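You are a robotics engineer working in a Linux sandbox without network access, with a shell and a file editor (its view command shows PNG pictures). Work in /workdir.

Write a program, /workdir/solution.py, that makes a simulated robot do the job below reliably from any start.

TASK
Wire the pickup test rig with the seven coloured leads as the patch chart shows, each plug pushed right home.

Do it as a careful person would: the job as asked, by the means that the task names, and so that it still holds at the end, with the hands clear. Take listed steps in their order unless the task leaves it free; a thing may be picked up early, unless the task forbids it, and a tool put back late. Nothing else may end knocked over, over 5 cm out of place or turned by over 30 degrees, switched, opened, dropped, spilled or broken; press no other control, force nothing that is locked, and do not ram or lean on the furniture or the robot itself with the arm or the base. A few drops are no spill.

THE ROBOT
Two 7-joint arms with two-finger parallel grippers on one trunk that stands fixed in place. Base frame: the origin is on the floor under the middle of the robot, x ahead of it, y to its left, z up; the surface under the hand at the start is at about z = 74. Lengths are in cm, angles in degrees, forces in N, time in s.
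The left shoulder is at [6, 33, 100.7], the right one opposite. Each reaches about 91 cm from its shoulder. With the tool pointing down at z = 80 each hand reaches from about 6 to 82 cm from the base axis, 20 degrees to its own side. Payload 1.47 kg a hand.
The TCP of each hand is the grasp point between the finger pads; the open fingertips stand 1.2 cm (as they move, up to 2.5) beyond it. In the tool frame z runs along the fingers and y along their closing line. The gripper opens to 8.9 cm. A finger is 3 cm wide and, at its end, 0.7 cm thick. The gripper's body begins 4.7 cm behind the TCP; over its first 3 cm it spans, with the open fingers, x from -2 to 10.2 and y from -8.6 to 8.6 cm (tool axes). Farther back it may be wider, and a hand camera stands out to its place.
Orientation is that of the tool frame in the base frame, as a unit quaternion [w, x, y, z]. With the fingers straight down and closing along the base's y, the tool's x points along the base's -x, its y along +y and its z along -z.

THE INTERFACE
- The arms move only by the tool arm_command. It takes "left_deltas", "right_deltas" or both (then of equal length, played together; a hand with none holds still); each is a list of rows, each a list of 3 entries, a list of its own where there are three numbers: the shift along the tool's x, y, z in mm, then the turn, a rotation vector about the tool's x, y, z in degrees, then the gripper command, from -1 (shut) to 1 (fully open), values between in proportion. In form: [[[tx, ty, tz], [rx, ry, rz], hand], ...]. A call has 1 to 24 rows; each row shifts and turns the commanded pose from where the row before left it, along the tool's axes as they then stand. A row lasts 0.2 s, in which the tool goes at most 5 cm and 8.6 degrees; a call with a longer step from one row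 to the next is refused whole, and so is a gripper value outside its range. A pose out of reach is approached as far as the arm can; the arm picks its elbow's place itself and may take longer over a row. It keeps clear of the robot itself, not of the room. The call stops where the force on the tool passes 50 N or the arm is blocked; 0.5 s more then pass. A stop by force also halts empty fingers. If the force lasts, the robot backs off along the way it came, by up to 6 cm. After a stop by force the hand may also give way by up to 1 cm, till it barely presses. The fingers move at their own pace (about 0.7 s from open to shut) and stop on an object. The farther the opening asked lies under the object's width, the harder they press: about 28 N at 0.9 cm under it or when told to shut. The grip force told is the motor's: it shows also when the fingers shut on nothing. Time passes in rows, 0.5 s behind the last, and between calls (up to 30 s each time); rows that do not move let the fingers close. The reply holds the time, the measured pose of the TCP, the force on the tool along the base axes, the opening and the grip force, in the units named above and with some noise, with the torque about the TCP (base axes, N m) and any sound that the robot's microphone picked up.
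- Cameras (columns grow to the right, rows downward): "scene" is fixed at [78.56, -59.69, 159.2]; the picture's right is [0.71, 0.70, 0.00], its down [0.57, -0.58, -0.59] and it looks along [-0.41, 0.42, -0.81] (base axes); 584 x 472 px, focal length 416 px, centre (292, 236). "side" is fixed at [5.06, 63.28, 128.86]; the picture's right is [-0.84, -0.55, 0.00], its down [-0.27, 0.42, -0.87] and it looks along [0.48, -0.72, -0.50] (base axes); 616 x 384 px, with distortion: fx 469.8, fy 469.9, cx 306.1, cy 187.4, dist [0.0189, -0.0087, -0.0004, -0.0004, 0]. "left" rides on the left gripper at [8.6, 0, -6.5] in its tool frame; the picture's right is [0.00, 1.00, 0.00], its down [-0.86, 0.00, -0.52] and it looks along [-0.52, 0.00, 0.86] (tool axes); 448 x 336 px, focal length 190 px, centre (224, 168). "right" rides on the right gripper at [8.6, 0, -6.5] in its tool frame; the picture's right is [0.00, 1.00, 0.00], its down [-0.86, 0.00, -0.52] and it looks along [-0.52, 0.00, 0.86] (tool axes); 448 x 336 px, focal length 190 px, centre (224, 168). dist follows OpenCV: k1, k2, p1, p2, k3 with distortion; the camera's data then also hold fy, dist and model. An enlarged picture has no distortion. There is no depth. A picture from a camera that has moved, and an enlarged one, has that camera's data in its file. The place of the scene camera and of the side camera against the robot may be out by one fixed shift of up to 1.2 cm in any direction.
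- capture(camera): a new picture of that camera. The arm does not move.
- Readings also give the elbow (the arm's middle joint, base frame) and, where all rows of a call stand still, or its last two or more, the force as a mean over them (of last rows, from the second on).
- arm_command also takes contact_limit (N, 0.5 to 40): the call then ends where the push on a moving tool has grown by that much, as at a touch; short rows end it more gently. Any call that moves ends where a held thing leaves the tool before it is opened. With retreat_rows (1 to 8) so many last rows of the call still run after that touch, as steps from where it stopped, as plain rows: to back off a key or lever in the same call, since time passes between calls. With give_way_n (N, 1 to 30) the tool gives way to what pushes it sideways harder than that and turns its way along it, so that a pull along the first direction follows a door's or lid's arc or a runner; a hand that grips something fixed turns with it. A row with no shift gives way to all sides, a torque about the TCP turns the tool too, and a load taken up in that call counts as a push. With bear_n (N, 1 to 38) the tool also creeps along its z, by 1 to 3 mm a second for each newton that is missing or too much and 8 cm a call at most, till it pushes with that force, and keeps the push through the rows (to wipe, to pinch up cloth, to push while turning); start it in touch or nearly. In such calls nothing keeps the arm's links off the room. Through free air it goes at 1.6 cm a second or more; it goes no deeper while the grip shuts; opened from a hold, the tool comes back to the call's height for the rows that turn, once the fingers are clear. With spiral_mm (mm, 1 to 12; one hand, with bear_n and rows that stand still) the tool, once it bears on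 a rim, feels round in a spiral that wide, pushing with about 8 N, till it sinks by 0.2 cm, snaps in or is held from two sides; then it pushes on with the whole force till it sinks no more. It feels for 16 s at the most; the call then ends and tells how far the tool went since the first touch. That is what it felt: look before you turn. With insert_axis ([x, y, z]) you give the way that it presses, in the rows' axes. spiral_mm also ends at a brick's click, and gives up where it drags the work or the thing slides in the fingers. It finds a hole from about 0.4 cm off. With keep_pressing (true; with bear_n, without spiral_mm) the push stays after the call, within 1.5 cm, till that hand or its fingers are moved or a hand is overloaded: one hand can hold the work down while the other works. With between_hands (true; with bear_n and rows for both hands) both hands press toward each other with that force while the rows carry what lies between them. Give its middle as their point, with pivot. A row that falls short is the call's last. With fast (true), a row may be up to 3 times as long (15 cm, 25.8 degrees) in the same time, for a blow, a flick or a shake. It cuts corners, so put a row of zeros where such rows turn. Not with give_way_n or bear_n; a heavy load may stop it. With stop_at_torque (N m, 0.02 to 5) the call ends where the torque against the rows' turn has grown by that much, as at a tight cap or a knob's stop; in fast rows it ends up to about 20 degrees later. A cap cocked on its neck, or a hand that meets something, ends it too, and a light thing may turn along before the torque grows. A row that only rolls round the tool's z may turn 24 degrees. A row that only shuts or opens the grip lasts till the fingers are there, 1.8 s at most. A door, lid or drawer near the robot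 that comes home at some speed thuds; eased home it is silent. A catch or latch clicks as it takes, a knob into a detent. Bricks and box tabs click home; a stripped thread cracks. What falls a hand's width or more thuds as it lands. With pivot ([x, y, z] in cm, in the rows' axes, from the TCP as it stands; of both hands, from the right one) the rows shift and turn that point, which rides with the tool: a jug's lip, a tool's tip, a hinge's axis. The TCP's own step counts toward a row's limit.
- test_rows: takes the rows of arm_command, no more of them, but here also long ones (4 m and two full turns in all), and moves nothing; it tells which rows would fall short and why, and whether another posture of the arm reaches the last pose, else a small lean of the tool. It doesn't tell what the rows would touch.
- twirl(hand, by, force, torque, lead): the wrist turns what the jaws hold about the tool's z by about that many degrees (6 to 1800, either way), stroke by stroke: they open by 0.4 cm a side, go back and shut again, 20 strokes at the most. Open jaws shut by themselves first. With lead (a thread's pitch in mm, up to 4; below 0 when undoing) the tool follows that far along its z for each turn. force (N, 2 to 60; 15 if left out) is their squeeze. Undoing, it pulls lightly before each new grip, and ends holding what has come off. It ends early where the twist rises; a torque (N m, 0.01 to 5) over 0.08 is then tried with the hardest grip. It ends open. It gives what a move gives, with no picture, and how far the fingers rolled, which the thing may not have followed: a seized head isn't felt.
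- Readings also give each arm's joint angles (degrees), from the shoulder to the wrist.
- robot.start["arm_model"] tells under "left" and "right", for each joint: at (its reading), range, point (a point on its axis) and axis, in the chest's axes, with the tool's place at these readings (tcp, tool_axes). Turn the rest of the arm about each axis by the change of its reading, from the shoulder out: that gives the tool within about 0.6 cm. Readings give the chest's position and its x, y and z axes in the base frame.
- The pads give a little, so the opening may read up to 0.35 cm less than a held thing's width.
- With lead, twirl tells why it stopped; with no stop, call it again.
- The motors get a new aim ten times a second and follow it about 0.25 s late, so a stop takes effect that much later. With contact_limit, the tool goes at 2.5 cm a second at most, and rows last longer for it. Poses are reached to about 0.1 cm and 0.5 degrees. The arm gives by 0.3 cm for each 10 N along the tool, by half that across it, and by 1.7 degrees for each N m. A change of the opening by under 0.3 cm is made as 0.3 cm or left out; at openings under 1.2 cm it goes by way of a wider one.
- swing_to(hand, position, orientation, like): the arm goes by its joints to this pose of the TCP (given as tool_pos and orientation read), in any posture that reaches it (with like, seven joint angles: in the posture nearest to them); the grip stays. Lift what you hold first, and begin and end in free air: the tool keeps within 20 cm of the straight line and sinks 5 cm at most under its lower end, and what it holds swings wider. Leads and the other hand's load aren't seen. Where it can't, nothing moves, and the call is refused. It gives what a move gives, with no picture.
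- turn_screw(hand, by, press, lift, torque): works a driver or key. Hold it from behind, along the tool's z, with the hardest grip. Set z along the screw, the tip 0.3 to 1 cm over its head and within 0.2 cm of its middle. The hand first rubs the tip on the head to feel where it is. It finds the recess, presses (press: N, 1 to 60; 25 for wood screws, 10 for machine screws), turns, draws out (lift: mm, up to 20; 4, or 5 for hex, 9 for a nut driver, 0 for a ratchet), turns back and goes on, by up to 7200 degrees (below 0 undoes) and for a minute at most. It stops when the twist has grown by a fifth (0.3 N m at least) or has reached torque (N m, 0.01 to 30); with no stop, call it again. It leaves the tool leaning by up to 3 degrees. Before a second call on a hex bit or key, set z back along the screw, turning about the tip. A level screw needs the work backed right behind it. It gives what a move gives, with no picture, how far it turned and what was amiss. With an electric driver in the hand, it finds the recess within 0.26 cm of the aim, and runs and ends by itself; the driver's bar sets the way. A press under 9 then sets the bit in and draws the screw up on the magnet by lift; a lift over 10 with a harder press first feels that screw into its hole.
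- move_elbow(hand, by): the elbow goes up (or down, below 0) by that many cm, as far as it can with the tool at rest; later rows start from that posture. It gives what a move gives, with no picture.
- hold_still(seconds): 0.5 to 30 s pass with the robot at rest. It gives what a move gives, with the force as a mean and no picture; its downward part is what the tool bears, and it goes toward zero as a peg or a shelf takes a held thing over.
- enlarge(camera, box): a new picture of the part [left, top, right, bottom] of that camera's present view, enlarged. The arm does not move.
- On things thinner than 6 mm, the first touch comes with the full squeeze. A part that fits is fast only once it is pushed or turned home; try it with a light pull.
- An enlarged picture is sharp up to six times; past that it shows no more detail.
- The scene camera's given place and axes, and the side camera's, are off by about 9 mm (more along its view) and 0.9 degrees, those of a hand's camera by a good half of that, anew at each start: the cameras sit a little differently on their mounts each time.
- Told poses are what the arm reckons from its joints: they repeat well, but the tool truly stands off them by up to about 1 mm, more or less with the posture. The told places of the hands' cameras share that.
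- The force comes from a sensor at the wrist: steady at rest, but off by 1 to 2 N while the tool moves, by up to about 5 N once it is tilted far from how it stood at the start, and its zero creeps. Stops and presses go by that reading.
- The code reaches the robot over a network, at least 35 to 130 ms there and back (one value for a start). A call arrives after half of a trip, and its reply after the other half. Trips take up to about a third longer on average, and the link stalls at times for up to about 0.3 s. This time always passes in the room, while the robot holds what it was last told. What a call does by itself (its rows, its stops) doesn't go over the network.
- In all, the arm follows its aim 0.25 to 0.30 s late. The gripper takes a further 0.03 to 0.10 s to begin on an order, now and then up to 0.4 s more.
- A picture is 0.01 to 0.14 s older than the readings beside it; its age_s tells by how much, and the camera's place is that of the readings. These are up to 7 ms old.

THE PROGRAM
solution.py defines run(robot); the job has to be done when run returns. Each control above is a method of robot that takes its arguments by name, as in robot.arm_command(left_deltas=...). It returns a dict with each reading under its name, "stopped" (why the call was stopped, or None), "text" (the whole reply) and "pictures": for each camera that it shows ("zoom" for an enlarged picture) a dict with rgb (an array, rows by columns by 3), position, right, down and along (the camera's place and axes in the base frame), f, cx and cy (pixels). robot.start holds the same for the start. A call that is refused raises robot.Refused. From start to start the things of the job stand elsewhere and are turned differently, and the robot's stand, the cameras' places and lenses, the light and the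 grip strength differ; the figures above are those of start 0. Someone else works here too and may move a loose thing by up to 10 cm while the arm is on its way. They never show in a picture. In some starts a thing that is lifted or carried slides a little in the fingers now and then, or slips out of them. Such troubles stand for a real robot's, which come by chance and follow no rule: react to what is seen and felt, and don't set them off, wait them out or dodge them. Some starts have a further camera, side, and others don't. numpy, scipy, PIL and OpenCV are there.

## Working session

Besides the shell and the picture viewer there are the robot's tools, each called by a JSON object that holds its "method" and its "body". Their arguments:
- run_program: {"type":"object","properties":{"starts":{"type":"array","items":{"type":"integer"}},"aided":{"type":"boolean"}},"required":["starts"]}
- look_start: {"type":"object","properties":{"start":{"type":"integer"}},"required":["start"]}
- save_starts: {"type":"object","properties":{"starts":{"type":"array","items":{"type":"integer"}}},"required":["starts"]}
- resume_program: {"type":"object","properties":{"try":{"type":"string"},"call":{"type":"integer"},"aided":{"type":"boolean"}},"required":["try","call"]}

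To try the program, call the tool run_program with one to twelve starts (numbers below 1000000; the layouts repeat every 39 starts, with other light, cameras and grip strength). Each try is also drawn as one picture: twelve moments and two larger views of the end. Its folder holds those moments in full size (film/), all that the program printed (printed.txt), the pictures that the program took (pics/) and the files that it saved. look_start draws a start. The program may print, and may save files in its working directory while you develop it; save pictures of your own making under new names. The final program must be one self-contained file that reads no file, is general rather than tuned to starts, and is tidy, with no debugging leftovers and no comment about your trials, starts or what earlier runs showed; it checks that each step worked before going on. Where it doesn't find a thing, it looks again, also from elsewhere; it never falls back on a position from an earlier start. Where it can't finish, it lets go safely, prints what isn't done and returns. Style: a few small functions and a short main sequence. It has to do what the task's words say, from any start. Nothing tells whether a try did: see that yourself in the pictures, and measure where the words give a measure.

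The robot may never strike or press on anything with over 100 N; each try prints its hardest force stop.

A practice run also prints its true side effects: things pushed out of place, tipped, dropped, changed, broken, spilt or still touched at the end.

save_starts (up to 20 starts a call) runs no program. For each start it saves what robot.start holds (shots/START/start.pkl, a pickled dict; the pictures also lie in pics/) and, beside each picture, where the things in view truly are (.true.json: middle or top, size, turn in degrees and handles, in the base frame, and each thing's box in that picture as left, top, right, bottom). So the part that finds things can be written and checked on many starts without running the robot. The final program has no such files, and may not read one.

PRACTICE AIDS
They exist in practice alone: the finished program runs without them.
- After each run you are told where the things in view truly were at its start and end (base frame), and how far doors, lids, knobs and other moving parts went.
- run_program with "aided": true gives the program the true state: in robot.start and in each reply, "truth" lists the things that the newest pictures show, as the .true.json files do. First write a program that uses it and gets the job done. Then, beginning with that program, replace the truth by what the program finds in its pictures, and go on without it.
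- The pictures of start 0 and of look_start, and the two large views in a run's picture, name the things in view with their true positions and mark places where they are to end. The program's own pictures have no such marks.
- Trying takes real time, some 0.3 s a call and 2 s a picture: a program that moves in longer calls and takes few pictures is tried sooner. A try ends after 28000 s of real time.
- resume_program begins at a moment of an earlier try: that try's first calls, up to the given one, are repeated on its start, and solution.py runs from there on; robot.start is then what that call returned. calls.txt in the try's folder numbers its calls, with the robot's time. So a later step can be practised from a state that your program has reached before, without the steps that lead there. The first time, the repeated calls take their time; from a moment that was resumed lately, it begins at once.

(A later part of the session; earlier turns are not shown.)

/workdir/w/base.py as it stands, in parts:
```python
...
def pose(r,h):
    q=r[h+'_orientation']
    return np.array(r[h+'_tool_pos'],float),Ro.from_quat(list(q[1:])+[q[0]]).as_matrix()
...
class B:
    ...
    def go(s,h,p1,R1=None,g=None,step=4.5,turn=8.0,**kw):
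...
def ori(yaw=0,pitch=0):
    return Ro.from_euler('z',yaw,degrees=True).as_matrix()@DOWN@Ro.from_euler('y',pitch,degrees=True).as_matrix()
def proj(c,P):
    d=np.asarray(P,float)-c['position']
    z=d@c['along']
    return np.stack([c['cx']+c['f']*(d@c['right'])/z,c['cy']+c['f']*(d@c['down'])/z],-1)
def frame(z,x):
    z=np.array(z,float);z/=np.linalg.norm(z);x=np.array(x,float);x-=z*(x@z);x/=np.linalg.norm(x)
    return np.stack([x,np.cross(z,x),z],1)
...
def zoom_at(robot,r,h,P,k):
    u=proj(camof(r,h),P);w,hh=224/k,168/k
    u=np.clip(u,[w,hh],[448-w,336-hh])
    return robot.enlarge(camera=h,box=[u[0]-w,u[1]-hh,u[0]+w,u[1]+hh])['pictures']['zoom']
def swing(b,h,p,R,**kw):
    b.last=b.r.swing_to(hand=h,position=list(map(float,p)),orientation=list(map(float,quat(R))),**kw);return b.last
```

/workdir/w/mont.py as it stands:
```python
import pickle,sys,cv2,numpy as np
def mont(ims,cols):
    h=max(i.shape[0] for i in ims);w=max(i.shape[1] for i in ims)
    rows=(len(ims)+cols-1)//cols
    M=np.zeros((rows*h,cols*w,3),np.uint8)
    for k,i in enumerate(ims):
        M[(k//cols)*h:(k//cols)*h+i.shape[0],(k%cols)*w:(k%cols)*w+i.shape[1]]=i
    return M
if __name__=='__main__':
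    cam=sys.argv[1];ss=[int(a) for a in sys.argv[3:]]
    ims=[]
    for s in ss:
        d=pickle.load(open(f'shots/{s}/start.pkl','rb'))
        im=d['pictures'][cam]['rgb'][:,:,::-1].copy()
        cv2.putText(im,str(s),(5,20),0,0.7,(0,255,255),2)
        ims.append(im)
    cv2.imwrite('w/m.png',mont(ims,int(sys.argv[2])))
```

{"method": "run_program", "body": {"starts": [0]}}

```text
start 0: the program ran to its end; ended at 13 s after 10 calls; force stops 0; side effects: none; picture: runs/004_start0/film.png
truly, at the start (base frame, cm): green patch lead middle [30.7, 19.5, 74.4]; green plug middle [39.1, 24.6, 74.7], turned -70.0 degrees; green plug middle [40.3, 21.8, 74.7], turned -67.0 degrees; red patch lead middle [32.6, 14.9, 74.3]; red plug middle [42.6, 15.8, 74.7], turned -93.0 degrees; red plug middle [41.8, 11.8, 74.7], turned -96.0 degrees; white patch lead middle [60.1, 26.1, 74.3]; white plug middle [50.8, 29.5, 74.7], turned 82.0 degrees; white plug middle [50.2, 25.4, 74.7], turned 82.0 degrees; purple patch lead middle [65.8, 11.5, 74.3]; purple plug middle [57.4, 16.9, 74.7], turned 69.0 degrees; purple plug middle [55.9, 12.9, 74.7], turned 69.0 degrees; blue patch lead middle [26.7, -38.1, 74.3]; blue plug middle [33.6, -31.0, 74.7], turned -56.0 degrees; blue plug middle [35.9, -34.5, 74.7], turned -56.0 degrees; orange patch lead middle [38.1, -50.1, 74.3]
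truly, at the end (base frame, cm): green patch lead middle [30.7, 19.5, 74.4]; green plug middle [39.1, 24.6, 74.7], turned -70.0 degrees; green plug middle [40.3, 21.8, 74.7], turned -67.0 degrees; red patch lead middle [32.6, 14.9, 74.3]; red plug middle [42.6, 15.8, 74.7], turned -93.0 degrees; red plug middle [41.8, 11.8, 74.7], turned -96.0 degrees; white patch lead middle [60.1, 26.1, 74.3]; white plug middle [50.8, 29.5, 74.7], turned 82.0 degrees; white plug middle [50.2, 25.4, 74.7], turned 82.0 degrees; purple patch lead middle [65.8, 11.5, 74.3]; purple plug middle [57.4, 16.9, 74.7], turned 69.0 degrees; purple plug middle [55.9, 12.9, 74.7], turned 69.0 degrees; blue patch lead middle [26.7, -38.1, 74.3]; blue plug middle [33.6, -31.0, 74.7], turned -56.0 degrees; blue plug middle [35.9, -34.5, 74.7], turned -56.0 degrees; orange patch lead middle [38.1, -50.1, 74.3]
t: 7.3
left_tool_pos: [42.01, 9.97, 100.04]
left_orientation: [0.0, 0.001, 1.0, 0.001]
left_force: [0.1, -0.4, 0.0]
left_moment: [0.06, 0.01, 0.01]
left_finger_gap: 1.43
left_finger_force: 0.0
left_joint angles: [31.0, -9.1, 1.5, 121.3, 0.2, 67.9, -147.6]
left_elbow: [6.41, 32.6, 130.5]
right_tool_pos: [39.97, -21.99, 102.0]
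right_orientation: [0.501, -0.499, -0.501, -0.499]
right_force: [1.1, -1.3, 0.0]
right_moment: [0.0, 0.01, 0.17]
right_finger_gap: 8.87
right_finger_force: 0.1
right_joint angles: [68.8, -61.2, -85.2, 147.1, 33.6, 59.4, -115.0]
right_elbow: [1.72, -58.59, 115.2]
chest position: [0.0, -0.01, 100.72]
chest axes: [[1.0, 0.0, 0.0], [0.0, 1.0, 0.0], [0.0, 0.0, 1.0]]
[ 39.95 -28.57 110.72] [-0.    0.86 -0.52] [268.91 266.27] 570.2
[222.54 170.24] 1139.8
[220.41 265.71] 569.9
[222.53 169.11] 1139.8
[220.41 265.71] 569.9
```

```bash
cd /workdir; cat > w/mr.py <<'E'
import sys,glob,os
sys.path.insert(0,'/workdir/w')
from mont import *
def last(): return sorted(glob.glob('/workdir/runs/*'))[-1]
if __name__=='__main__':
    d=last() if sys.argv[1]=='-' else glob.glob(f'/workdir/runs/{sys.argv[1]}*')[0]
    cols=int(sys.argv[2]);W=int(sys.argv[3])
    fs=[f for f in sorted(glob.glob(d+'/pics/*.png')) if '/000_' not in f]
    if len(sys.argv)>4:
        if ':' in sys.argv[4]: fs=eval('fs['+sys.argv[4]+']')
        else: fs=[f for a in sys.argv[4:] for f in fs if int(os.path.basename(f).split('_')[0])==int(a)]
    ims=[]
    for f in fs:
        im=cv2.imread(f);im=cv2.resize(im,(W,int(im.shape[0]*W/im.shape[1])),interpolation=cv2.INTER_AREA)
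        cv2.putText(im,os.path.basename(f)[:-4],(3,14),0,0.5,(0,255,255),1);ims.append(im)
    cv2.imwrite('/workdir/w/m.png',mont(ims,cols));print(d,len(fs))
E
python3 w/mr.py - 3 448
```

```text
/workdir/runs/004_start0 6
```

View /workdir/w/m.png

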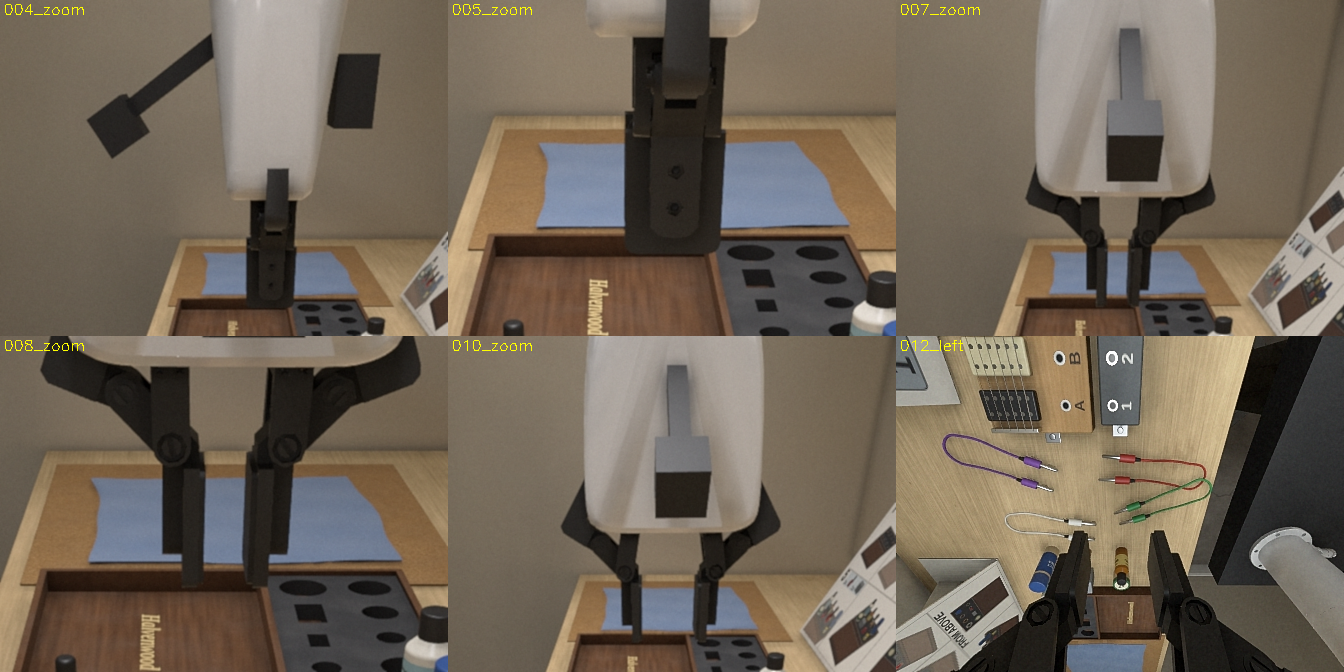

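```bash
cd /workdir; cat >> w/base.py <<'E'
def look_pose(target,dist,yaw,tilt,side=0):
    # yaw 180: camera ahead of the gripper; tilt: camera axis leaning along picture-up
    R=Ro.from_euler('z',yaw,degrees=True).as_matrix()@Ro.from_euler('x',side,degrees=True).as_matrix()@ori(0,31.17+tilt)
    al=R@[-.5176,0,.8556]
    return np.array(target,float)-al*dist-R@[8.6,0,-6.5],R
E
cat w/base.py > solution.py; cat >> solution.py <<'E'
def run(robot):
    b=B(robot)
    D=[]
    b.go('right',[40,-55,108])
    b.go('left',[40,5,108])
    for h,sg in(('left',1),('right',-1)):
        for yaw,tilt,side in[(90,0,0),(135,0,0),(180,0,0),(180,20,0),(180,-20,0),(180,0,20),(180,0,-20),(225,0,0)]:
            p,R=look_pose([48,-10,77.5],32,sg*yaw,tilt,side)
            try: r=swing(b,h,p,R)
            except robot.Refused as e: print(e);continue
            r=b.last=robot.hold_still(seconds=.5)
            z=zoom_at(robot,r,h,[48,-10,77.5],1.8)
            D.append((h,pose(r,h),z));print(h,yaw,tilt,side,r[h+'_joint angles'])
        swing(b,h,[35,sg*45,108],ori(sg*150,0))
    pickle.dump(D,open('cal.pkl','wb'))
E
```

```text
(no output)
```

{"method": "run_program", "body": {"starts": [0]}}

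```text
start 0: the program ran to its end; ended at 62 s after 52 calls; force stops 0; side effects: none; picture: runs/005_start0/film.png
truly, at the start (base frame, cm): green patch lead middle [30.7, 19.5, 74.4]; green plug middle [39.1, 24.6, 74.7], turned -70.0 degrees; green plug middle [40.3, 21.8, 74.7], turned -67.0 degrees; red patch lead middle [32.6, 14.9, 74.3]; red plug middle [42.6, 15.8, 74.7], turned -93.0 degrees; red plug middle [41.8, 11.8, 74.7], turned -96.0 degrees; white patch lead middle [60.1, 26.1, 74.3]; white plug middle [50.8, 29.5, 74.7], turned 82.0 degrees; white plug middle [50.2, 25.4, 74.7], turned 82.0 degrees; purple patch lead middle [65.8, 11.5, 74.3]; purple plug middle [57.4, 16.9, 74.7], turned 69.0 degrees; purple plug middle [55.9, 12.9, 74.7], turned 69.0 degrees; blue patch lead middle [26.7, -38.1, 74.3]; blue plug middle [33.6, -31.0, 74.7], turned -56.0 degrees; blue plug middle [35.9, -34.5, 74.7], turned -56.0 degrees; orange patch lead middle [38.1, -50.1, 74.3]
truly, at the end (base frame, cm): green patch lead middle [30.7, 19.5, 74.4]; green plug middle [39.1, 24.6, 74.7], turned -70.0 degrees; green plug middle [40.3, 21.8, 74.7], turned -67.0 degrees; red patch lead middle [32.6, 14.9, 74.3]; red plug middle [42.6, 15.8, 74.7], turned -93.0 degrees; red plug middle [41.8, 11.8, 74.7], turned -96.0 degrees; white patch lead middle [60.1, 26.1, 74.3]; white plug middle [50.8, 29.5, 74.7], turned 82.0 degrees; white plug middle [50.2, 25.4, 74.7], turned 82.0 degrees; purple patch lead middle [65.8, 11.5, 74.3]; purple plug middle [57.4, 16.9, 74.7], turned 69.0 degrees; purple plug middle [55.9, 12.9, 74.7], turned 69.0 degrees; blue patch lead middle [26.7, -38.1, 74.3]; blue plug middle [33.6, -31.0, 74.7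], turned -56.0 degrees; blue plug middle [35.9, -34.5, 74.7], turned -56.0 degrees; orange patch lead middle [38.1, -50.1, 74.3]
left 90 0 0 [31.3, 7.0, 4.2, 111.5, 33.9, 47.7, -74.9]
left 135 0 0 [39.1, -1.6, 6.7, 126.7, -0.9, 23.9, 1.5]
left 180 0 0 [93.8, 9.0, -39.8, 111.8, -27.2, 45.8, 71.7]
left 180 20 0 [82.6, 3.0, -13.2, 125.3, -65.3, 52.7, 112.6]
left 180 -20 0 [30.6, 25.5, 19.9, 82.1, -18.2, 67.1, 54.6]
left 180 0 20 [41.1, -8.9, 1.8, 138.7, -28.8, 16.3, 73.6]
left 180 0 -20 [87.4, 36.7, -32.5, 76.0, -18.8, 72.3, 60.6]
left 225 0 0 [94.8, 42.7, -54.4, 73.1, 2.6, 80.8, 92.7]
right 90 0 0 [33.5, -8.3, -21.0, 126.2, 32.5, 58.7, -94.0]
right 135 0 0 [0.5, -26.1, 22.7, 145.7, 38.6, 34.6, -49.2]
right 180 0 0 [-26.9, -43.8, 59.7, 142.8, 33.8, 37.7, 11.0]
right 180 20 0 [-6.9, -63.8, 69.4, 164.2, 43.7, 20.7, 24.0]
right 180 -20 0 [19.4, 0.0, 9.3, 115.1, -6.4, 55.4, 31.8]
right 180 0 20 [31.2, -0.9, 21.8, 121.8, -41.9, 61.1, 69.0]
right 180 0 -20 [30.2, -33.6, -10.0, 160.4, 0.4, 16.7, 25.2]
right 225 0 0 [42.6, -1.3, 4.5, 117.9, -33.7, 68.5, 106.3]
```

```bash
cd /workdir; python3 w/mr.py - 4 448; ls runs/005*
```

```text
/workdir/runs/005_start0 16
cal.pkl
calls.txt
film
film.png
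pics
printed.txt
solution.py
```

View /workdir/w/m.png

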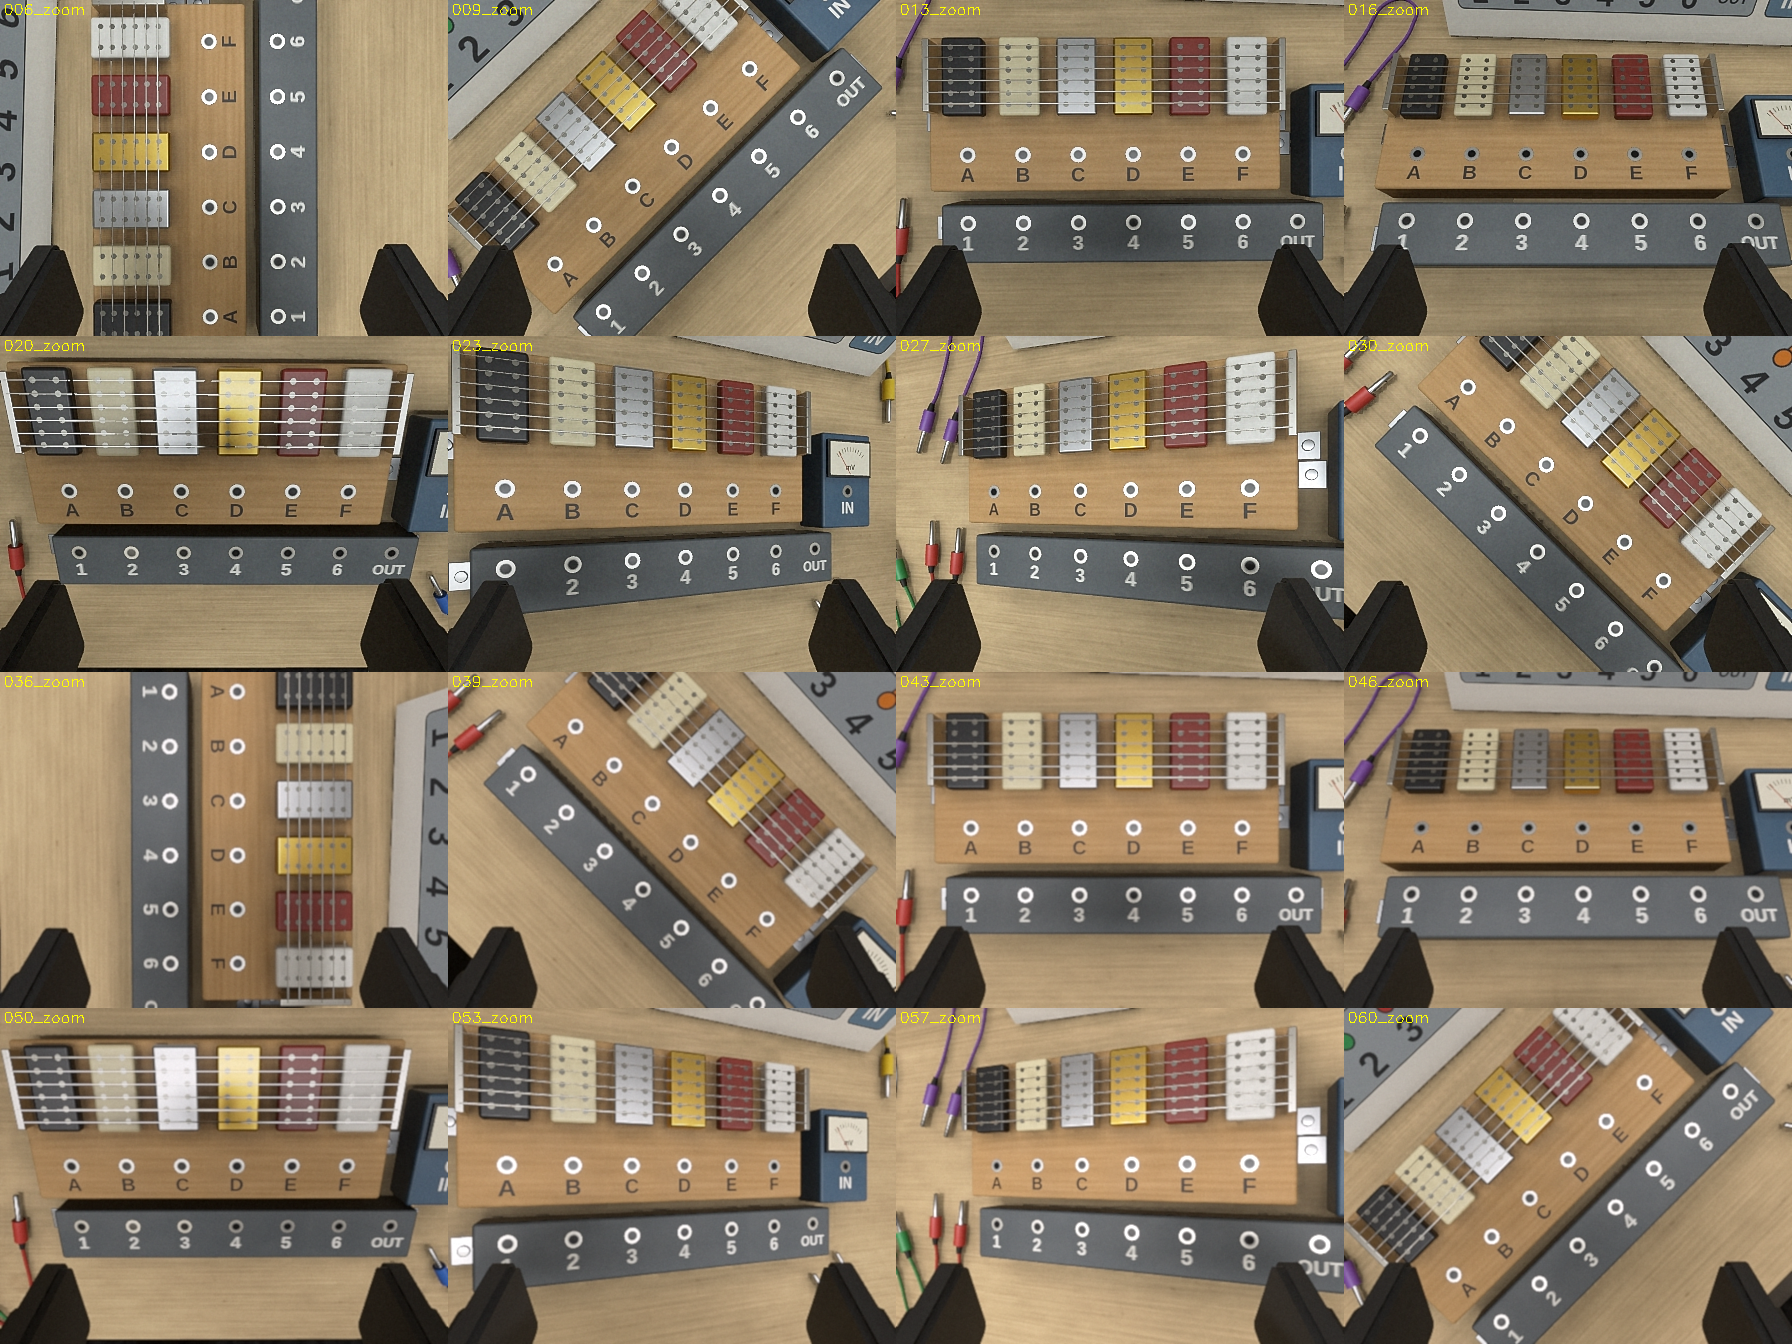

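```bash
cd /workdir; cat > w/cal0.py <<'E'
import sys;sys.path.insert(0,'w')
from base import *
from scipy.optimize import least_squares
from scipy import ndimage as ni
D=pickle.load(open('runs/005_start0/cal.pkl','rb'))
def back(c,u,z):
    u=np.asarray(u,float)
    d=c['along']+((u[...,:1]-c['cx'])*c['right']+(u[...,1:]-c['cy'])*c['down'])/c['f']
    return c['position']+d*((z-c['position'][2])/d[...,2:])
def rect(c,x0,x1,y0,y1,z,res):
    xs=np.arange(x0,x1,res);ys=np.arange(y0,y1,res)
    P=np.stack(np.broadcast_arrays(xs[:,None],ys[None],z),-1)
    u=proj(c,P).astype(np.float32)+OFF
    return cv2.remap(c['rgb'],u[...,0],u[...,1],cv2.INTER_CUBIC),P
OFF=-0.5
def rings(c,z=77.5):
    res=.05
    im,P=rect(c,38,60,-35,12,z,res)
    g=im[...,2].astype(np.float32)
    r=np.hypot(*np.mgrid[-20:21,-20:21])*res
    S=[]
    # dark centre against every sector of the ring
    a=np.arctan2(*np.mgrid[-20:21,-20:21])
    k0=(r<.22).astype(np.float32);c0=cv2.filter2D(g,-1,k0/k0.sum())
    sec=[]
    for i in range(8):
        k=((r>.42)&(r<.62)&(np.cos(a-i*np.pi/4)>np.cos(np.pi/8))).astype(np.float32)
        sec.append(cv2.filter2D(g,-1,k/k.sum()))
    sec=np.array(sec)
    s=(sec.min(0)-c0)/(sec.mean(0)+10)
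    m=(s==ni.maximum_filter(s,31))&(s>.25)
    out=[]
    lin=sec.mean(0)-c0
    for i,j in np.argwhere(m):
        if min(i,j)<8 or i>len(s)-9 or j>s.shape[1]-9: continue
        w=lin[i-5:i+6,j-5:j+6];w=np.maximum(w-.7*w.max(),0);d=np.array(ni.center_of_mass(w))-5
        out.append((P[i,j]+[d[0]*res,d[1]*res,0],s[i,j]))
    return out
if __name__=='__main__':
  o=rings(D[2][2]);
  for p,s in o:print(p,round(s,2))
  S0=np.array([[44.9,4.4-5.2*i,77.5] for i in range(7)]+[[51.3,4.4-5.2*i,77.5] for i in range(6)]+[[51.3,-31,77.5]])
  a=np.array([p for p,s in o if s>.3]);
  o=rings(D[5][2]);print([p for p,s in o if p[1]<-25])
E
python3 w/cal0.py
```

```text
[ 42.95 -11.26  77.5 ] 0.73
[42.93 -6.12 77.5 ] 0.56
[42.91 -0.97 77.5 ] 0.46
[42.91  4.19 77.5 ] 0.53
[ 42.96 -26.64  77.5 ] 0.66
[ 42.95 -21.52  77.5 ] 0.5
[ 42.93 -16.39  77.5 ] 0.46
[ 49.33 -16.4   77.5 ] 0.46
[49.33 -6.11 77.5 ] 0.44
[49.32 -0.95 77.5 ] 0.49
[49.31  4.21 77.5 ] 0.52
[ 49.33 -21.53  77.5 ] 0.51
[ 49.33 -11.26  77.5 ] 0.44
[53.65 -9.41 77.5 ] 0.29
[ 54.64 -14.72  77.5 ] 0.28
[54.65 -9.43 77.5 ] 0.29
[54.63  2.7  77.5 ] 0.39
[ 55.71 -13.17  77.5 ] 0.27
[ 55.71 -14.73  77.5 ] 0.35
[55.73  2.71 77.5 ] 0.37
[55.71 -9.43 77.5 ] 0.3
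[ 56.15 -21.05  77.5 ] 0.29
[ 56.15 -22.96  77.5 ] 0.29
[56.83 -9.45 77.5 ] 0.32
[ 56.77 -13.14  77.5 ] 0.25
[ 56.8  -14.74  77.5 ] 0.32
[56.81  2.72 77.5 ] 0.33
[ 57.2  -22.95  77.5 ] 0.35
[ 57.23 -21.04  77.5 ] 0.36
[57.22 -1.56 77.5 ] 0.25
[57.2   0.39 77.5 ] 0.26
[ 57.9  -14.74  77.5 ] 0.3
[ 57.91 -13.13  77.5 ] 0.28
[57.89 -9.45 77.5 ] 0.33
[57.89  2.73 77.5 ] 0.43
[ 58.31 -21.04  77.5 ] 0.36
[ 58.3  -22.95  77.5 ] 0.34
[58.3  -6.92 77.5 ] 0.26
[58.3  -4.97 77.5 ] 0.27
[58.32 -1.55 77.5 ] 0.29
[58.3   0.38 77.5 ] 0.3
[59.04  2.72 77.5 ] 0.43
[ 58.94 -13.12  77.5 ] 0.34
[58.97 -9.46 77.5 ] 0.37
[59.37 -1.55 77.5 ] 0.31
[59.37  0.38 77.5 ] 0.31
[ 59.35 -22.96  77.5 ] 0.47
[ 59.35 -21.05  77.5 ] 0.48
[59.41 -6.91 77.5 ] 0.26
[59.4  -4.99 77.5 ] 0.25
[array([ 41.13, -25.72,  77.5 ]), array([ 42.99, -26.74,  77.5 ]), array([ 49.36, -31.49,  77.5 ]), array([ 52.06, -31.51,  77.5 ])]
```

```bash
cd /workdir; cat > w/cal1.py <<'E'
from cal0 import *
S0=np.array([[42.93,4.2-5.14*i,77.5] for i in range(7)]+[[49.33,4.2-5.14*i,77.5] for i in range(6)]+[[49.36,-31.5,77.5]])
obs=[]
for k,(h,ps,c) in enumerate(D):
    for p,s in rings(c):
        d=np.linalg.norm(S0-p,axis=1);i=d.argmin()
        if d[i]<.9: obs.append((k,i,proj(c,p)))
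def cam(c,e,df=0):
    M=np.stack([c['right'],c['down'],c['along']],1)
    M2=M@Ro.from_rotvec(np.radians(e[3:6])).as_matrix()
    return dict(c,position=c['position']+M@e[:3],right=M2[:,0],down=M2[:,1],along=M2[:,2],f=c['f']*(1+df/100))
for hs,F in((['left'],0),(['right'],0),(['left','right'],0),(['left','right'],1)):
    def res(x):
        S=S0+x[14:].reshape(-1,3)
        cs=[cam(c,x[:6] if h=='left' else x[6:12],F*x[12+(h=='right')]) for h,_,c in D]
        return np.concatenate([proj(cs[k],S[i])-u for k,i,u in obs if D[k][0] in hs]+[x*.02])
    o=least_squares(res,np.zeros(14+42),loss='soft_l1')
    print(hs,o.x[:14],np.std(o.fun),len(obs));S=S0+o.x[14:].reshape(-1,3);print(S.T)
E
cd w; sed -i "s#'runs/#'/workdir/runs/#" cal0.py; python3 cal1.py
```

```text
['left'] [ 0.09  0.01  1.72 -0.35  0.12  0.07  0.    0.    0.   -0.    0.    0.   -0.   -0.  ] 0.11705634515856317 206
[[ 43.05  43.05  43.04  43.05  43.04  43.05  43.05  49.04  49.04  49.04  49.04  49.04  49.04  49.04]
 [  3.14  -1.69  -6.51 -11.33 -16.15 -20.97 -25.79   3.14  -1.69  -6.51 -11.34 -16.16 -20.98 -31.08]
 [ 77.82  77.83  77.81  77.81  77.8   77.79  77.79  77.8   77.8   77.81  77.81  77.79  77.79  77.04]]
['right'] [ 0.    0.    0.    0.    0.    0.   -0.09 -0.28  7.46 -0.47  0.24  2.08  0.   -0.  ] 0.48195417453028877 206
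[[ 44.47  44.34  44.21  44.07  43.94  43.8   43.67  49.27  49.14  49.01  48.87  48.74  48.6   48.39]
 [  0.67  -3.19  -7.06 -10.92 -14.79 -18.66 -22.55   0.5   -3.36  -7.22 -11.08 -14.95 -18.83 -29.17]
 [ 77.75  77.76  77.76  77.76  77.75  77.73  77.74  77.75  77.75  77.75  77.76  77.75  77.74  74.99]]
['left', 'right'] [-0.01 -0.11  3.46 -0.54  0.27  0.8  -0.22 -0.2   3.13 -0.29  0.44  0.79  0.    0.  ] 0.4417340275342495 206
[[ 43.53  43.47  43.41  43.36  43.3   43.24  43.18  49.17  49.12  49.06  49.01  48.95  48.89  49.02]
 [  2.46  -2.09  -6.64 -11.18 -15.73 -20.28 -24.83   2.39  -2.16  -6.71 -11.25 -15.8  -20.35 -39.82]
 [ 77.77  77.79  77.79  77.8   77.79  77.78  77.79  77.77  77.77  77.79  77.8   77.79  77.79  67.91]]
['left', 'right'] [-0.   -0.12  3.2  -0.56  0.26  0.8  -0.18 -0.15  3.71 -0.2   0.36  0.8  -0.44 -3.39] 0.42881550862782253 206
[[ 43.48  43.41  43.35  43.3   43.24  43.18  43.13  49.19  49.14  49.08  49.02  48.96  48.9   48.74]
 [  2.6   -1.99  -6.59 -11.2  -15.8  -20.4  -24.99   2.54  -2.06  -6.66 -11.27 -15.87 -20.47 -27.04]
 [ 77.84  77.82  77.8   77.8   77.81  77.82  77.86  77.82  77.8   77.8   77.8   77.8   77.82  79.97]]
```

```bash
cd /workdir/w; cat >> cal1.py <<'E'
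print('--- per view PnP with pitch 5')
S=np.array([[0,-5.*i,0] for i in range(7)]+[[6.2,-5.*i,0] for i in range(6)]+[[6.2,-34.7,0]])+[43,3.7,77.8]
for k,(h,(p,R),c) in enumerate(D):
    ob=[(i,u) for kk,i,u in obs if kk==k and i<13]
    f=lambda e:np.concatenate([proj(cam(c,e),S[i])-u for i,u in ob])
    o=least_squares(f,np.zeros(6));print(h,len(ob),o.x,round(np.std(o.fun),3),R.T@(c['position']-p),R.T@c['along'],c['f'],c['age_s'])
E
python3 cal1.py | sed -n '/---/,$p'
```

```text
--- per view PnP with pitch 5
left 12 [-0.06  0.06  0.65 -0.4   0.16  0.07] 0.075 [ 8.71  0.06 -6.44] [-0.52  0.    0.86] 342.1 0.047
left 13 [-0.1   0.04  0.63 -0.26  0.23  0.05] 0.111 [ 8.65  0.09 -6.42] [-0.52 -0.    0.86] 342.0 0.022
left 13 [-0.09 -0.03  0.6  -0.2   0.3   0.05] 0.08 [ 8.57  0.09 -6.49] [-0.52 -0.    0.86] 342.1 0.034
left 13 [-0.08 -0.08  0.65 -0.26  0.26  0.05] 0.026 [ 8.58  0.07 -6.49] [-0.52  0.    0.86] 342.0 0.034
left 13 [-0.12 -0.09  0.59 -0.3   0.34  0.06] 0.037 [ 8.59  0.11 -6.45] [-0.52 -0.    0.86] 342.0 0.03
left 13 [-0.15 -0.05  0.64 -0.22  0.39  0.07] 0.075 [ 8.59  0.07 -6.48] [-0.52 -0.    0.86] 342.0 0.029
left 13 [-0.02 -0.07  0.65 -0.26  0.22  0.04] 0.08 [ 8.61  0.08 -6.51] [-0.52 -0.    0.86] 342.0 0.035
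left 12 [-0.08 -0.01  0.58 -0.14  0.51  0.08] 0.098 [ 8.54  0.05 -6.51] [-0.52 -0.    0.86] 342.1 0.042
right 12 [-0.05 -0.49  0.27 -0.66  0.18  0.03] 0.067 [ 8.58 -0.04 -6.58] [-0.52 -0.    0.86] 342.1 0.026
right 12 [-0.11 -0.45  0.27 -0.48  0.14  0.03] 0.065 [ 8.56  0.06 -6.59] [-0.52  0.    0.86] 342.0 0.026
right 13 [-0.13 -0.36  0.27 -0.46  0.09  0.03] 0.07 [ 8.63  0.15 -6.54] [-0.52 -0.    0.86] 342.0 0.018
right 13 [-0.16 -0.41  0.32 -0.62 -0.01  0.02] 0.017 [ 8.66  0.12 -6.56] [-0.52  0.    0.86] 342.0 0.029
right 13 [-0.03 -0.43  0.26 -0.49  0.14  0.16] 0.025 [ 8.6   0.12 -6.57] [-0.52 -0.    0.86] 342.1 0.042
right 13 [-0.06 -0.41  0.25 -0.43  0.2   0.23] 0.055 [ 8.62  0.15 -6.51] [-0.52 -0.    0.86] 342.1 0.035
right 13 [-0.04 -0.46  0.34 -0.63  0.    0.09] 0.074 [ 8.66  0.1  -6.58] [-0.52 -0.    0.86] 342.0 0.021
right 13 [-0.03 -0.4   0.27 -0.45 -0.02  0.16] 0.07 [ 8.72  0.1  -6.5 ] [-0.52  0.    0.86] 342.0 0.042
```

```bash
cd /workdir; cat >> w/base.py <<'E'
def plugR(a,xside,phi):
    # tool orientation with plug axis a=(sin phi,0,cos phi) in the tool; xside: side on which the tool's +x lies
    F=frame(a,xside)
    return F@Ro.from_euler('y',-phi,degrees=True).as_matrix()
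def show(r,h,tag=''):
    p,R=pose(r,h)
    print(tag,r['t'],p,np.array(r[h+'_force']),np.array(r[h+'_moment']),r[h+'_finger_gap'],r[h+'_finger_force'],r['stopped'] or '')
def snap(robot,cam,P,w):
    c=robot.start['pictures'][cam];u=proj(c,P);H,W=c['rgb'].shape[:2];h=w*H/W
    u=np.clip(u,[w,h],[W-w,H-h])
    robot.enlarge(camera=cam,box=[u[0]-w,u[1]-h,u[0]+w,u[1]+h])
E
cat w/base.py > solution.py; cat >> solution.py <<'E'
def run(robot):
    b=B(robot);h='left'
    phi=35;at=np.array([np.sin(np.radians(phi)),0,np.cos(np.radians(phi))])
    a=np.array([np.cos(np.radians(-3)),np.sin(np.radians(-3)),0])
    rear=np.array([42.6,15.8,74.7])-2.3*a
    R=plugR(a,[0,0,1],phi)
    corner=np.array([-1.15,0,2.1])
    p=rear+.75*a-R@corner;p[2]+=-0.15
    b.go('right',[45,-45,105])
    swing(b,'right',[47,-38,95],frame([0,1,0],[0,0,1]))
    r=swing(b,h,p+[0,0,12],R);print(r['left_joint angles'])
    r=b.go(h,p+[0,0,1.5],R,g=-.35);show(r,h)
    r=b.go(h,p+[0,0,-1],R,contact_limit=3);show(r,h,'touch');print(p)
    r=b.go(h,pose(r,h)[0]+[0,0,.2],R);show(r,h)
    r=b.last=robot.arm_command(left_deltas=[[[0,0,0],[0,0,0],-1]]);b.g[h]=-1;show(r,h,'grip')
    p,R=pose(r,h);tip=R.T@(rear+5.6*a-p);print('tip in tool',tip)
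    zoom_at(robot,r,h,rear+2*a,2.5);snap(robot,'side',rear,60)
    r=b.go(h,p+[0,0,8],R,step=2);snap(robot,'side',rear+[0,0,5],130);zoom_at(robot,r,h,rear+2*a+[0,0,8],2.5)
    R1=plugR([0,0,-1],[-1,0,0],phi)
    S=np.array([43,-6.3,77.8])
    Rm=plugR([0,-1,-1],[0,-1,1],phi)
    r=b.go(h,[37,5,88],Rm,step=2);show(r,h);print(r['left_joint angles']);snap(robot,'side',[37,5,82],130)
    r=b.go(h,S+[0,0,2]-R1@tip,R1,step=2);show(r,h);print(r['left_joint angles'],S+[0,0,2]-R1@tip);snap(robot,'side',[37,0,82],130)
    zoom_at(robot,r,h,S+[0,0,3],2);zoom_at(robot,r,'right',S+[0,0,3],4)
    for d in np.arange(.3,-3.5,-.3):
        r=b.go(h,S+[0,0,d]-R1@tip,R1,contact_limit=30);p,R=pose(r,h);show(r,h,str((p+R@tip-S)))
        if r['stopped'] or r['left_force'][2]>30:break
    zoom_at(robot,r,h,S+[0,0,1],2);zoom_at(robot,r,'right',S+[0,0,3],4)
    r=b.last=robot.arm_command(left_deltas=[[[0,0,0],[0,0,0],-.4]]);b.g[h]=-.4
    r=b.go(h,p+[-5,0,12],R1,step=2);snap(robot,'side',[37,0,82],130);zoom_at(robot,r,'right',S+[0,0,3],2)
E
```

```text
(no output)
```

{"method": "run_program", "body": {"starts": [0]}}

```text
start 0: the program ran to its end; ended at 41 s after 37 calls; force stops 0; side effects: none; picture: runs/006_start0/film.png
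truly, at the start (base frame, cm): green patch lead middle [30.7, 19.5, 74.4]; green plug middle [39.1, 24.6, 74.7], turned -70.0 degrees; green plug middle [40.3, 21.8, 74.7], turned -67.0 degrees; red patch lead middle [32.6, 14.9, 74.3]; red plug middle [42.6, 15.8, 74.7], turned -93.0 degrees; red plug middle [41.8, 11.8, 74.7], turned -96.0 degrees; white patch lead middle [60.1, 26.1, 74.3]; white plug middle [50.8, 29.5, 74.7], turned 82.0 degrees; white plug middle [50.2, 25.4, 74.7], turned 82.0 degrees; purple patch lead middle [65.8, 11.5, 74.3]; purple plug middle [57.4, 16.9, 74.7], turned 69.0 degrees; purple plug middle [55.9, 12.9, 74.7], turned 69.0 degrees; blue patch lead middle [26.7, -38.1, 74.3]; blue plug middle [33.6, -31.0, 74.7], turned -56.0 degrees; blue plug middle [35.9, -34.5, 74.7], turned -56.0 degrees; orange patch lead middle [38.1, -50.1, 74.3]
truly, at the end (base frame, cm): green patch lead middle [31.0, 19.1, 74.3]; green plug middle [39.2, 24.4, 74.7], turned -70.0 degrees; green plug middle [40.6, 21.6, 74.7], turned -65.0 degrees; red patch lead middle [44.3, -0.2, 86.4]; red plug middle [43.0, -6.3, 78.4], turned 86.0 degrees; red plug middle [44.8, 7.9, 76.7], turned 101.0 degrees; white patch lead middle [60.1, 26.1, 74.3]; white plug middle [50.8, 29.5, 74.7], turned 82.0 degrees; white plug middle [50.2, 25.4, 74.7], turned 82.0 degrees; purple patch lead middle [65.8, 11.5, 74.3]; purple plug middle [57.4, 16.9, 74.7], turned 69.0 degrees; purple plug middle [55.9, 12.9, 74.7], turned 69.0 degrees; blue patch lead middle [26.7, -38.1, 74.3]; blue plug middle [33.6, -31.0, 74.7], turned -56.0 degrees; blue plug middle [35.9, -34.5, 74.7], turned -56.0 degrees; orange patch lead middle [38.1, -50.1, 74.3]
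[55.8, 3.3, 4.8, 168.9, 62.5, -51.0, -8.6]
 12.3 [40.04 15.95 78.21] [-1.5  1.8 -0.2] [-0.16 -0.13 -0.19] 2.89 0.1 
STOP stopped in row 1 (left hand): the force on the tool changed by as much as was asked; the commanded pose now lies on the row's line, as far along as the tool got
touch 13.9 [39.98 15.93 76.66] [-1.8  1.7  0.8] [-0.18 -0.14 -0.19] 2.89 0.2 stopped in row 1 (left hand): the force on the tool changed by as much as was asked; the commanded pose now lies on the row's line, as far along as the tool got
[39.99 15.94 76.7 ]
 14.8 [39.99 15.94 76.86] [-1.3  2.1 -0.1] [-0.18 -0.12 -0.22] 2.89 0.0 
grip 15.8 [39.99 15.95 76.87] [-1.5  1.7 -0.4] [-0.15 -0.17 -0.17] 1.39 28.5 
tip in tool [ 1.67 -0.01  6.08]
 20.8 [37.08  5.07 88.04] [-0.1  0.   0.2] [ 0.   -0.02  0.  ] 1.39 27.9 
[7.8, -7.7, 31.2, 141.4, 18.1, 40.2, -64.1]
 24.2 [40.9  -6.46 85.8 ] [-1.5  1.1 -0.5] [-0.16 -0.19 -0.08] 1.39 27.8 
[21.4, 14.6, 35.8, 127.2, -67.6, 39.9, -71.2] [40.88 -6.29 85.73]
[-0.02  0.1   0.23] 25.9 [40.86 -6.2  83.96] [-1.1  1.  -0.1] [-0.13 -0.12 -0.06] 1.39 27.8 
[0.02 0.03 0.04] 26.7 [40.9  -6.26 83.77] [-0.9  0.7 -0.2] [-0.09 -0.09 -0.03] 1.39 27.5 
[-0.01  0.   -0.29] 27.6 [40.87 -6.3  83.44] [-0.7  1.8  0. ] [-0.12 -0.1  -0.07] 1.39 28.5 
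[-0.02 -0.01 -0.61] 28.4 [40.86 -6.31 83.12] [-1.   1.4 -0.6] [-0.17 -0.15 -0.09] 1.39 27.6 
[ 0.01 -0.02 -0.9 ] 29.3 [40.89 -6.25 82.83] [-1.5  1.9  0.6] [-0.05 -0.11 -0.02] 1.39 27.8 
[ 0.05 -0.04 -1.01] 30.1 [40.93 -6.34 82.72] [-2.5  2.7  3.7] [ 0.   -0.11  0.01] 1.39 27.9 
[ 0.04 -0.09 -1.33] 30.9 [40.92 -6.38 82.4 ] [0.4 0.9 2.1] [-0.17 -0.29 -0.08] 1.39 28.3 
[ 0.04 -0.07 -1.77] 31.8 [40.88 -6.32 81.95] [-0.5  2.   6.3] [-0.13 -0.24 -0.07] 1.39 27.9 
[ 0.05 -0.06 -1.78] 32.6 [40.88 -6.35 81.93] [-2.8  3.1 11.5] [-0.13 -0.3  -0.02] 1.39 27.7 
[ 0.05 -0.05 -2.03] 33.5 [40.9  -6.34 81.69] [-5.3  6.1 17.5] [-0.03 -0.53  0.05] 1.39 27.4 
[ 0.   -0.03 -3.  ] 34.4 [40.93 -6.32 80.75] [-1.4  2.  11.8] [-0.08 -0.35  0.  ] 1.39 28.1 
[ 0.   -0.04 -2.99] 35.3 [40.92 -6.32 80.75] [-1.8  3.1 13.7] [-0.08 -0.1  -0.16] 1.39 27.8 
[ 0.01 -0.03 -2.99] 36.1 [40.91 -6.32 80.75] [-1.6  3.7 19. ] [-0.01  0.03 -0.08] 1.39 27.8
```

```bash
cd /workdir; python3 w/mr.py - 4 448
```

```text
/workdir/runs/006_start0 12
```

View /workdir/w/m.png

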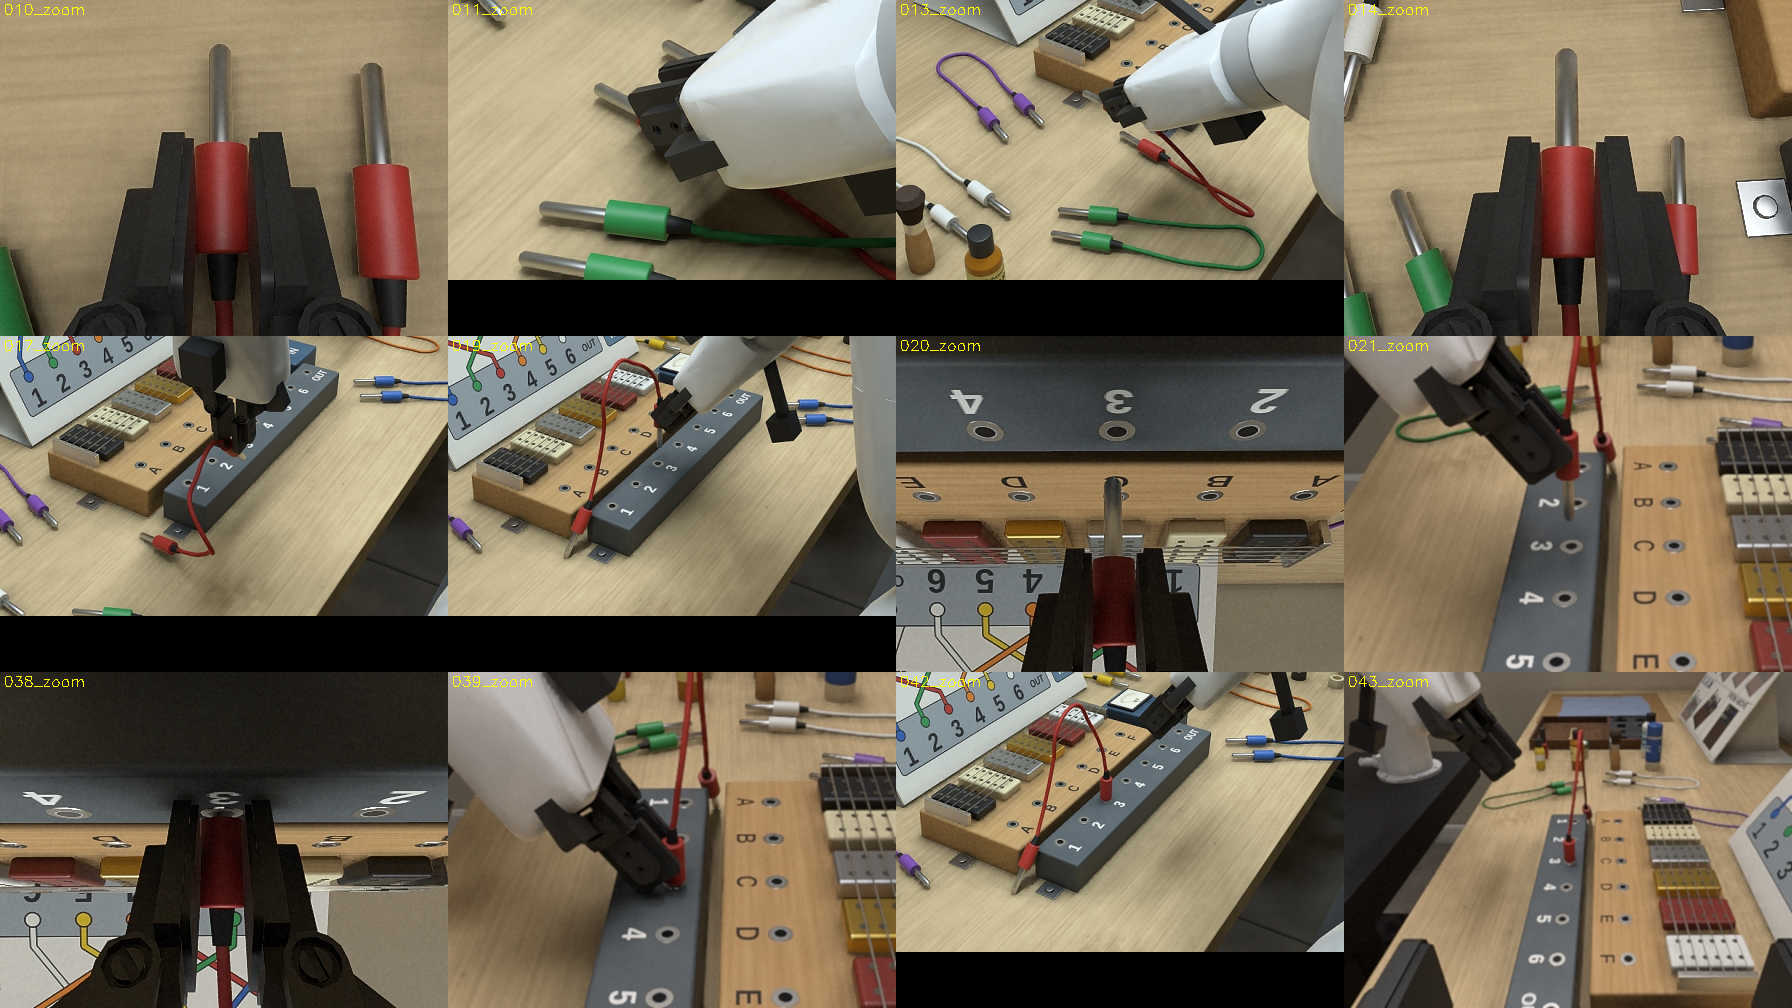

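```bash
cd /workdir; cat >> w/base.py <<'E'
def grip(b,h,g):
    b.g[h]=g;b.last=b.r.arm_command(**{h+'_deltas':[[[0,0,0],[0,0,0],g]]});return b.last
def pick_slant(b,h,c,yaw,phi=35):
    a=np.array([np.cos(np.radians(yaw+90)),np.sin(np.radians(yaw+90)),0])
    rear=np.array(c)-2.1*a
    R=plugR(a,[0,0,1],phi)
    p=rear+.45*a-R@np.array([-1.15,0,2.1])
    r=swing(b,h,p+[0,0,12],R)
    r=b.go(h,p+[0,0,1.5],R,g=-.35)
    r=b.go(h,p+[0,0,-1],R,contact_limit=3)
    r=b.go(h,pose(r,h)[0]+[0,0,.15],R)
    r=grip(b,h,-1);show(r,h,'grip')
    p,R=pose(r,h);tip=R.T@(rear+5.4*a-p)
    b.go(h,p+[0,0,10],R,step=2)
    return tip
def plugs(r,name):
    return [(t['centre'],t['yaw'],t['tilt']) for t in r['truth'] if t['name']==name+' plug'] if isinstance(r['truth'],list) else [(t['centre'],t['yaw'],t['tilt']) for t in r['truth']['things'] if t['name']==name+' plug']
E
cat w/base.py > solution.py; cat >> solution.py <<'E'
def run(robot):
    b=B(robot);h='right';phi=35
    swing(b,'left',[45,35,95],frame([0,-1,0],[0,0,1]))
    tip=pick_slant(b,h,[33.6,-31,74.7],-56)
    snap(robot,'side',[33,-33,80],90)
    R1=plugR([0,0,-1],[0,-1,0],phi)
    S=np.array([49.2,-1.3,77.8])
    r=b.go(h,[36,-12,98],plugR([0,1,-1],[0,1,1],phi),step=2);snap(robot,'side',[36,-12,92],110);print(r['right_joint angles'])
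    r=b.go(h,[36,-8,102],plugR([0,0,-1],[1,0,0],phi),step=2);snap(robot,'side',[36,-8,95],110);print(r['right_joint angles'])
    r=b.go(h,[36,-4,102],R1,step=2);snap(robot,'side',[36,-4,95],110);print(r['right_joint angles'])
    r=robot.hold_still(seconds=2);zoom_at(robot,r,'left',[36,-2,97],2.5);print(plugs(robot.capture(camera='side'),'blue'))
    r=b.go(h,[38,-4,88],R1,step=2);snap(robot,'side',[38,-2,84],110)
    r=b.go(h,S+[0,0,1.5]-R1@tip,R1,step=1);show(r,h);print(r['right_joint angles']);snap(robot,'side',[42,-2,82],110)
    r=b.go(h,S+[0,0,-3.4]-R1@tip,R1,contact_limit=28);p,R=pose(r,h);show(r,h,str((p+R@tip-S)));print([l for l in r['text'].split('\n') if not l.startswith(('left','right','chest'))],[k for k in r if not k.startswith(('left','right'))])
    zoom_at(robot,r,h,S+[0,0,0],6);zoom_at(robot,r,'left',S+[0,0,3],6)
    grip(b,h,-.4)
    r=b.go(h,p+[0,-8,12],R1,step=2);snap(robot,'side',[42,0,82],110);zoom_at(robot,r,'left',S+[0,0,3],3)
    print(plugs(robot.capture(camera='side'),'blue'))
E
```

```text
(no output)
```

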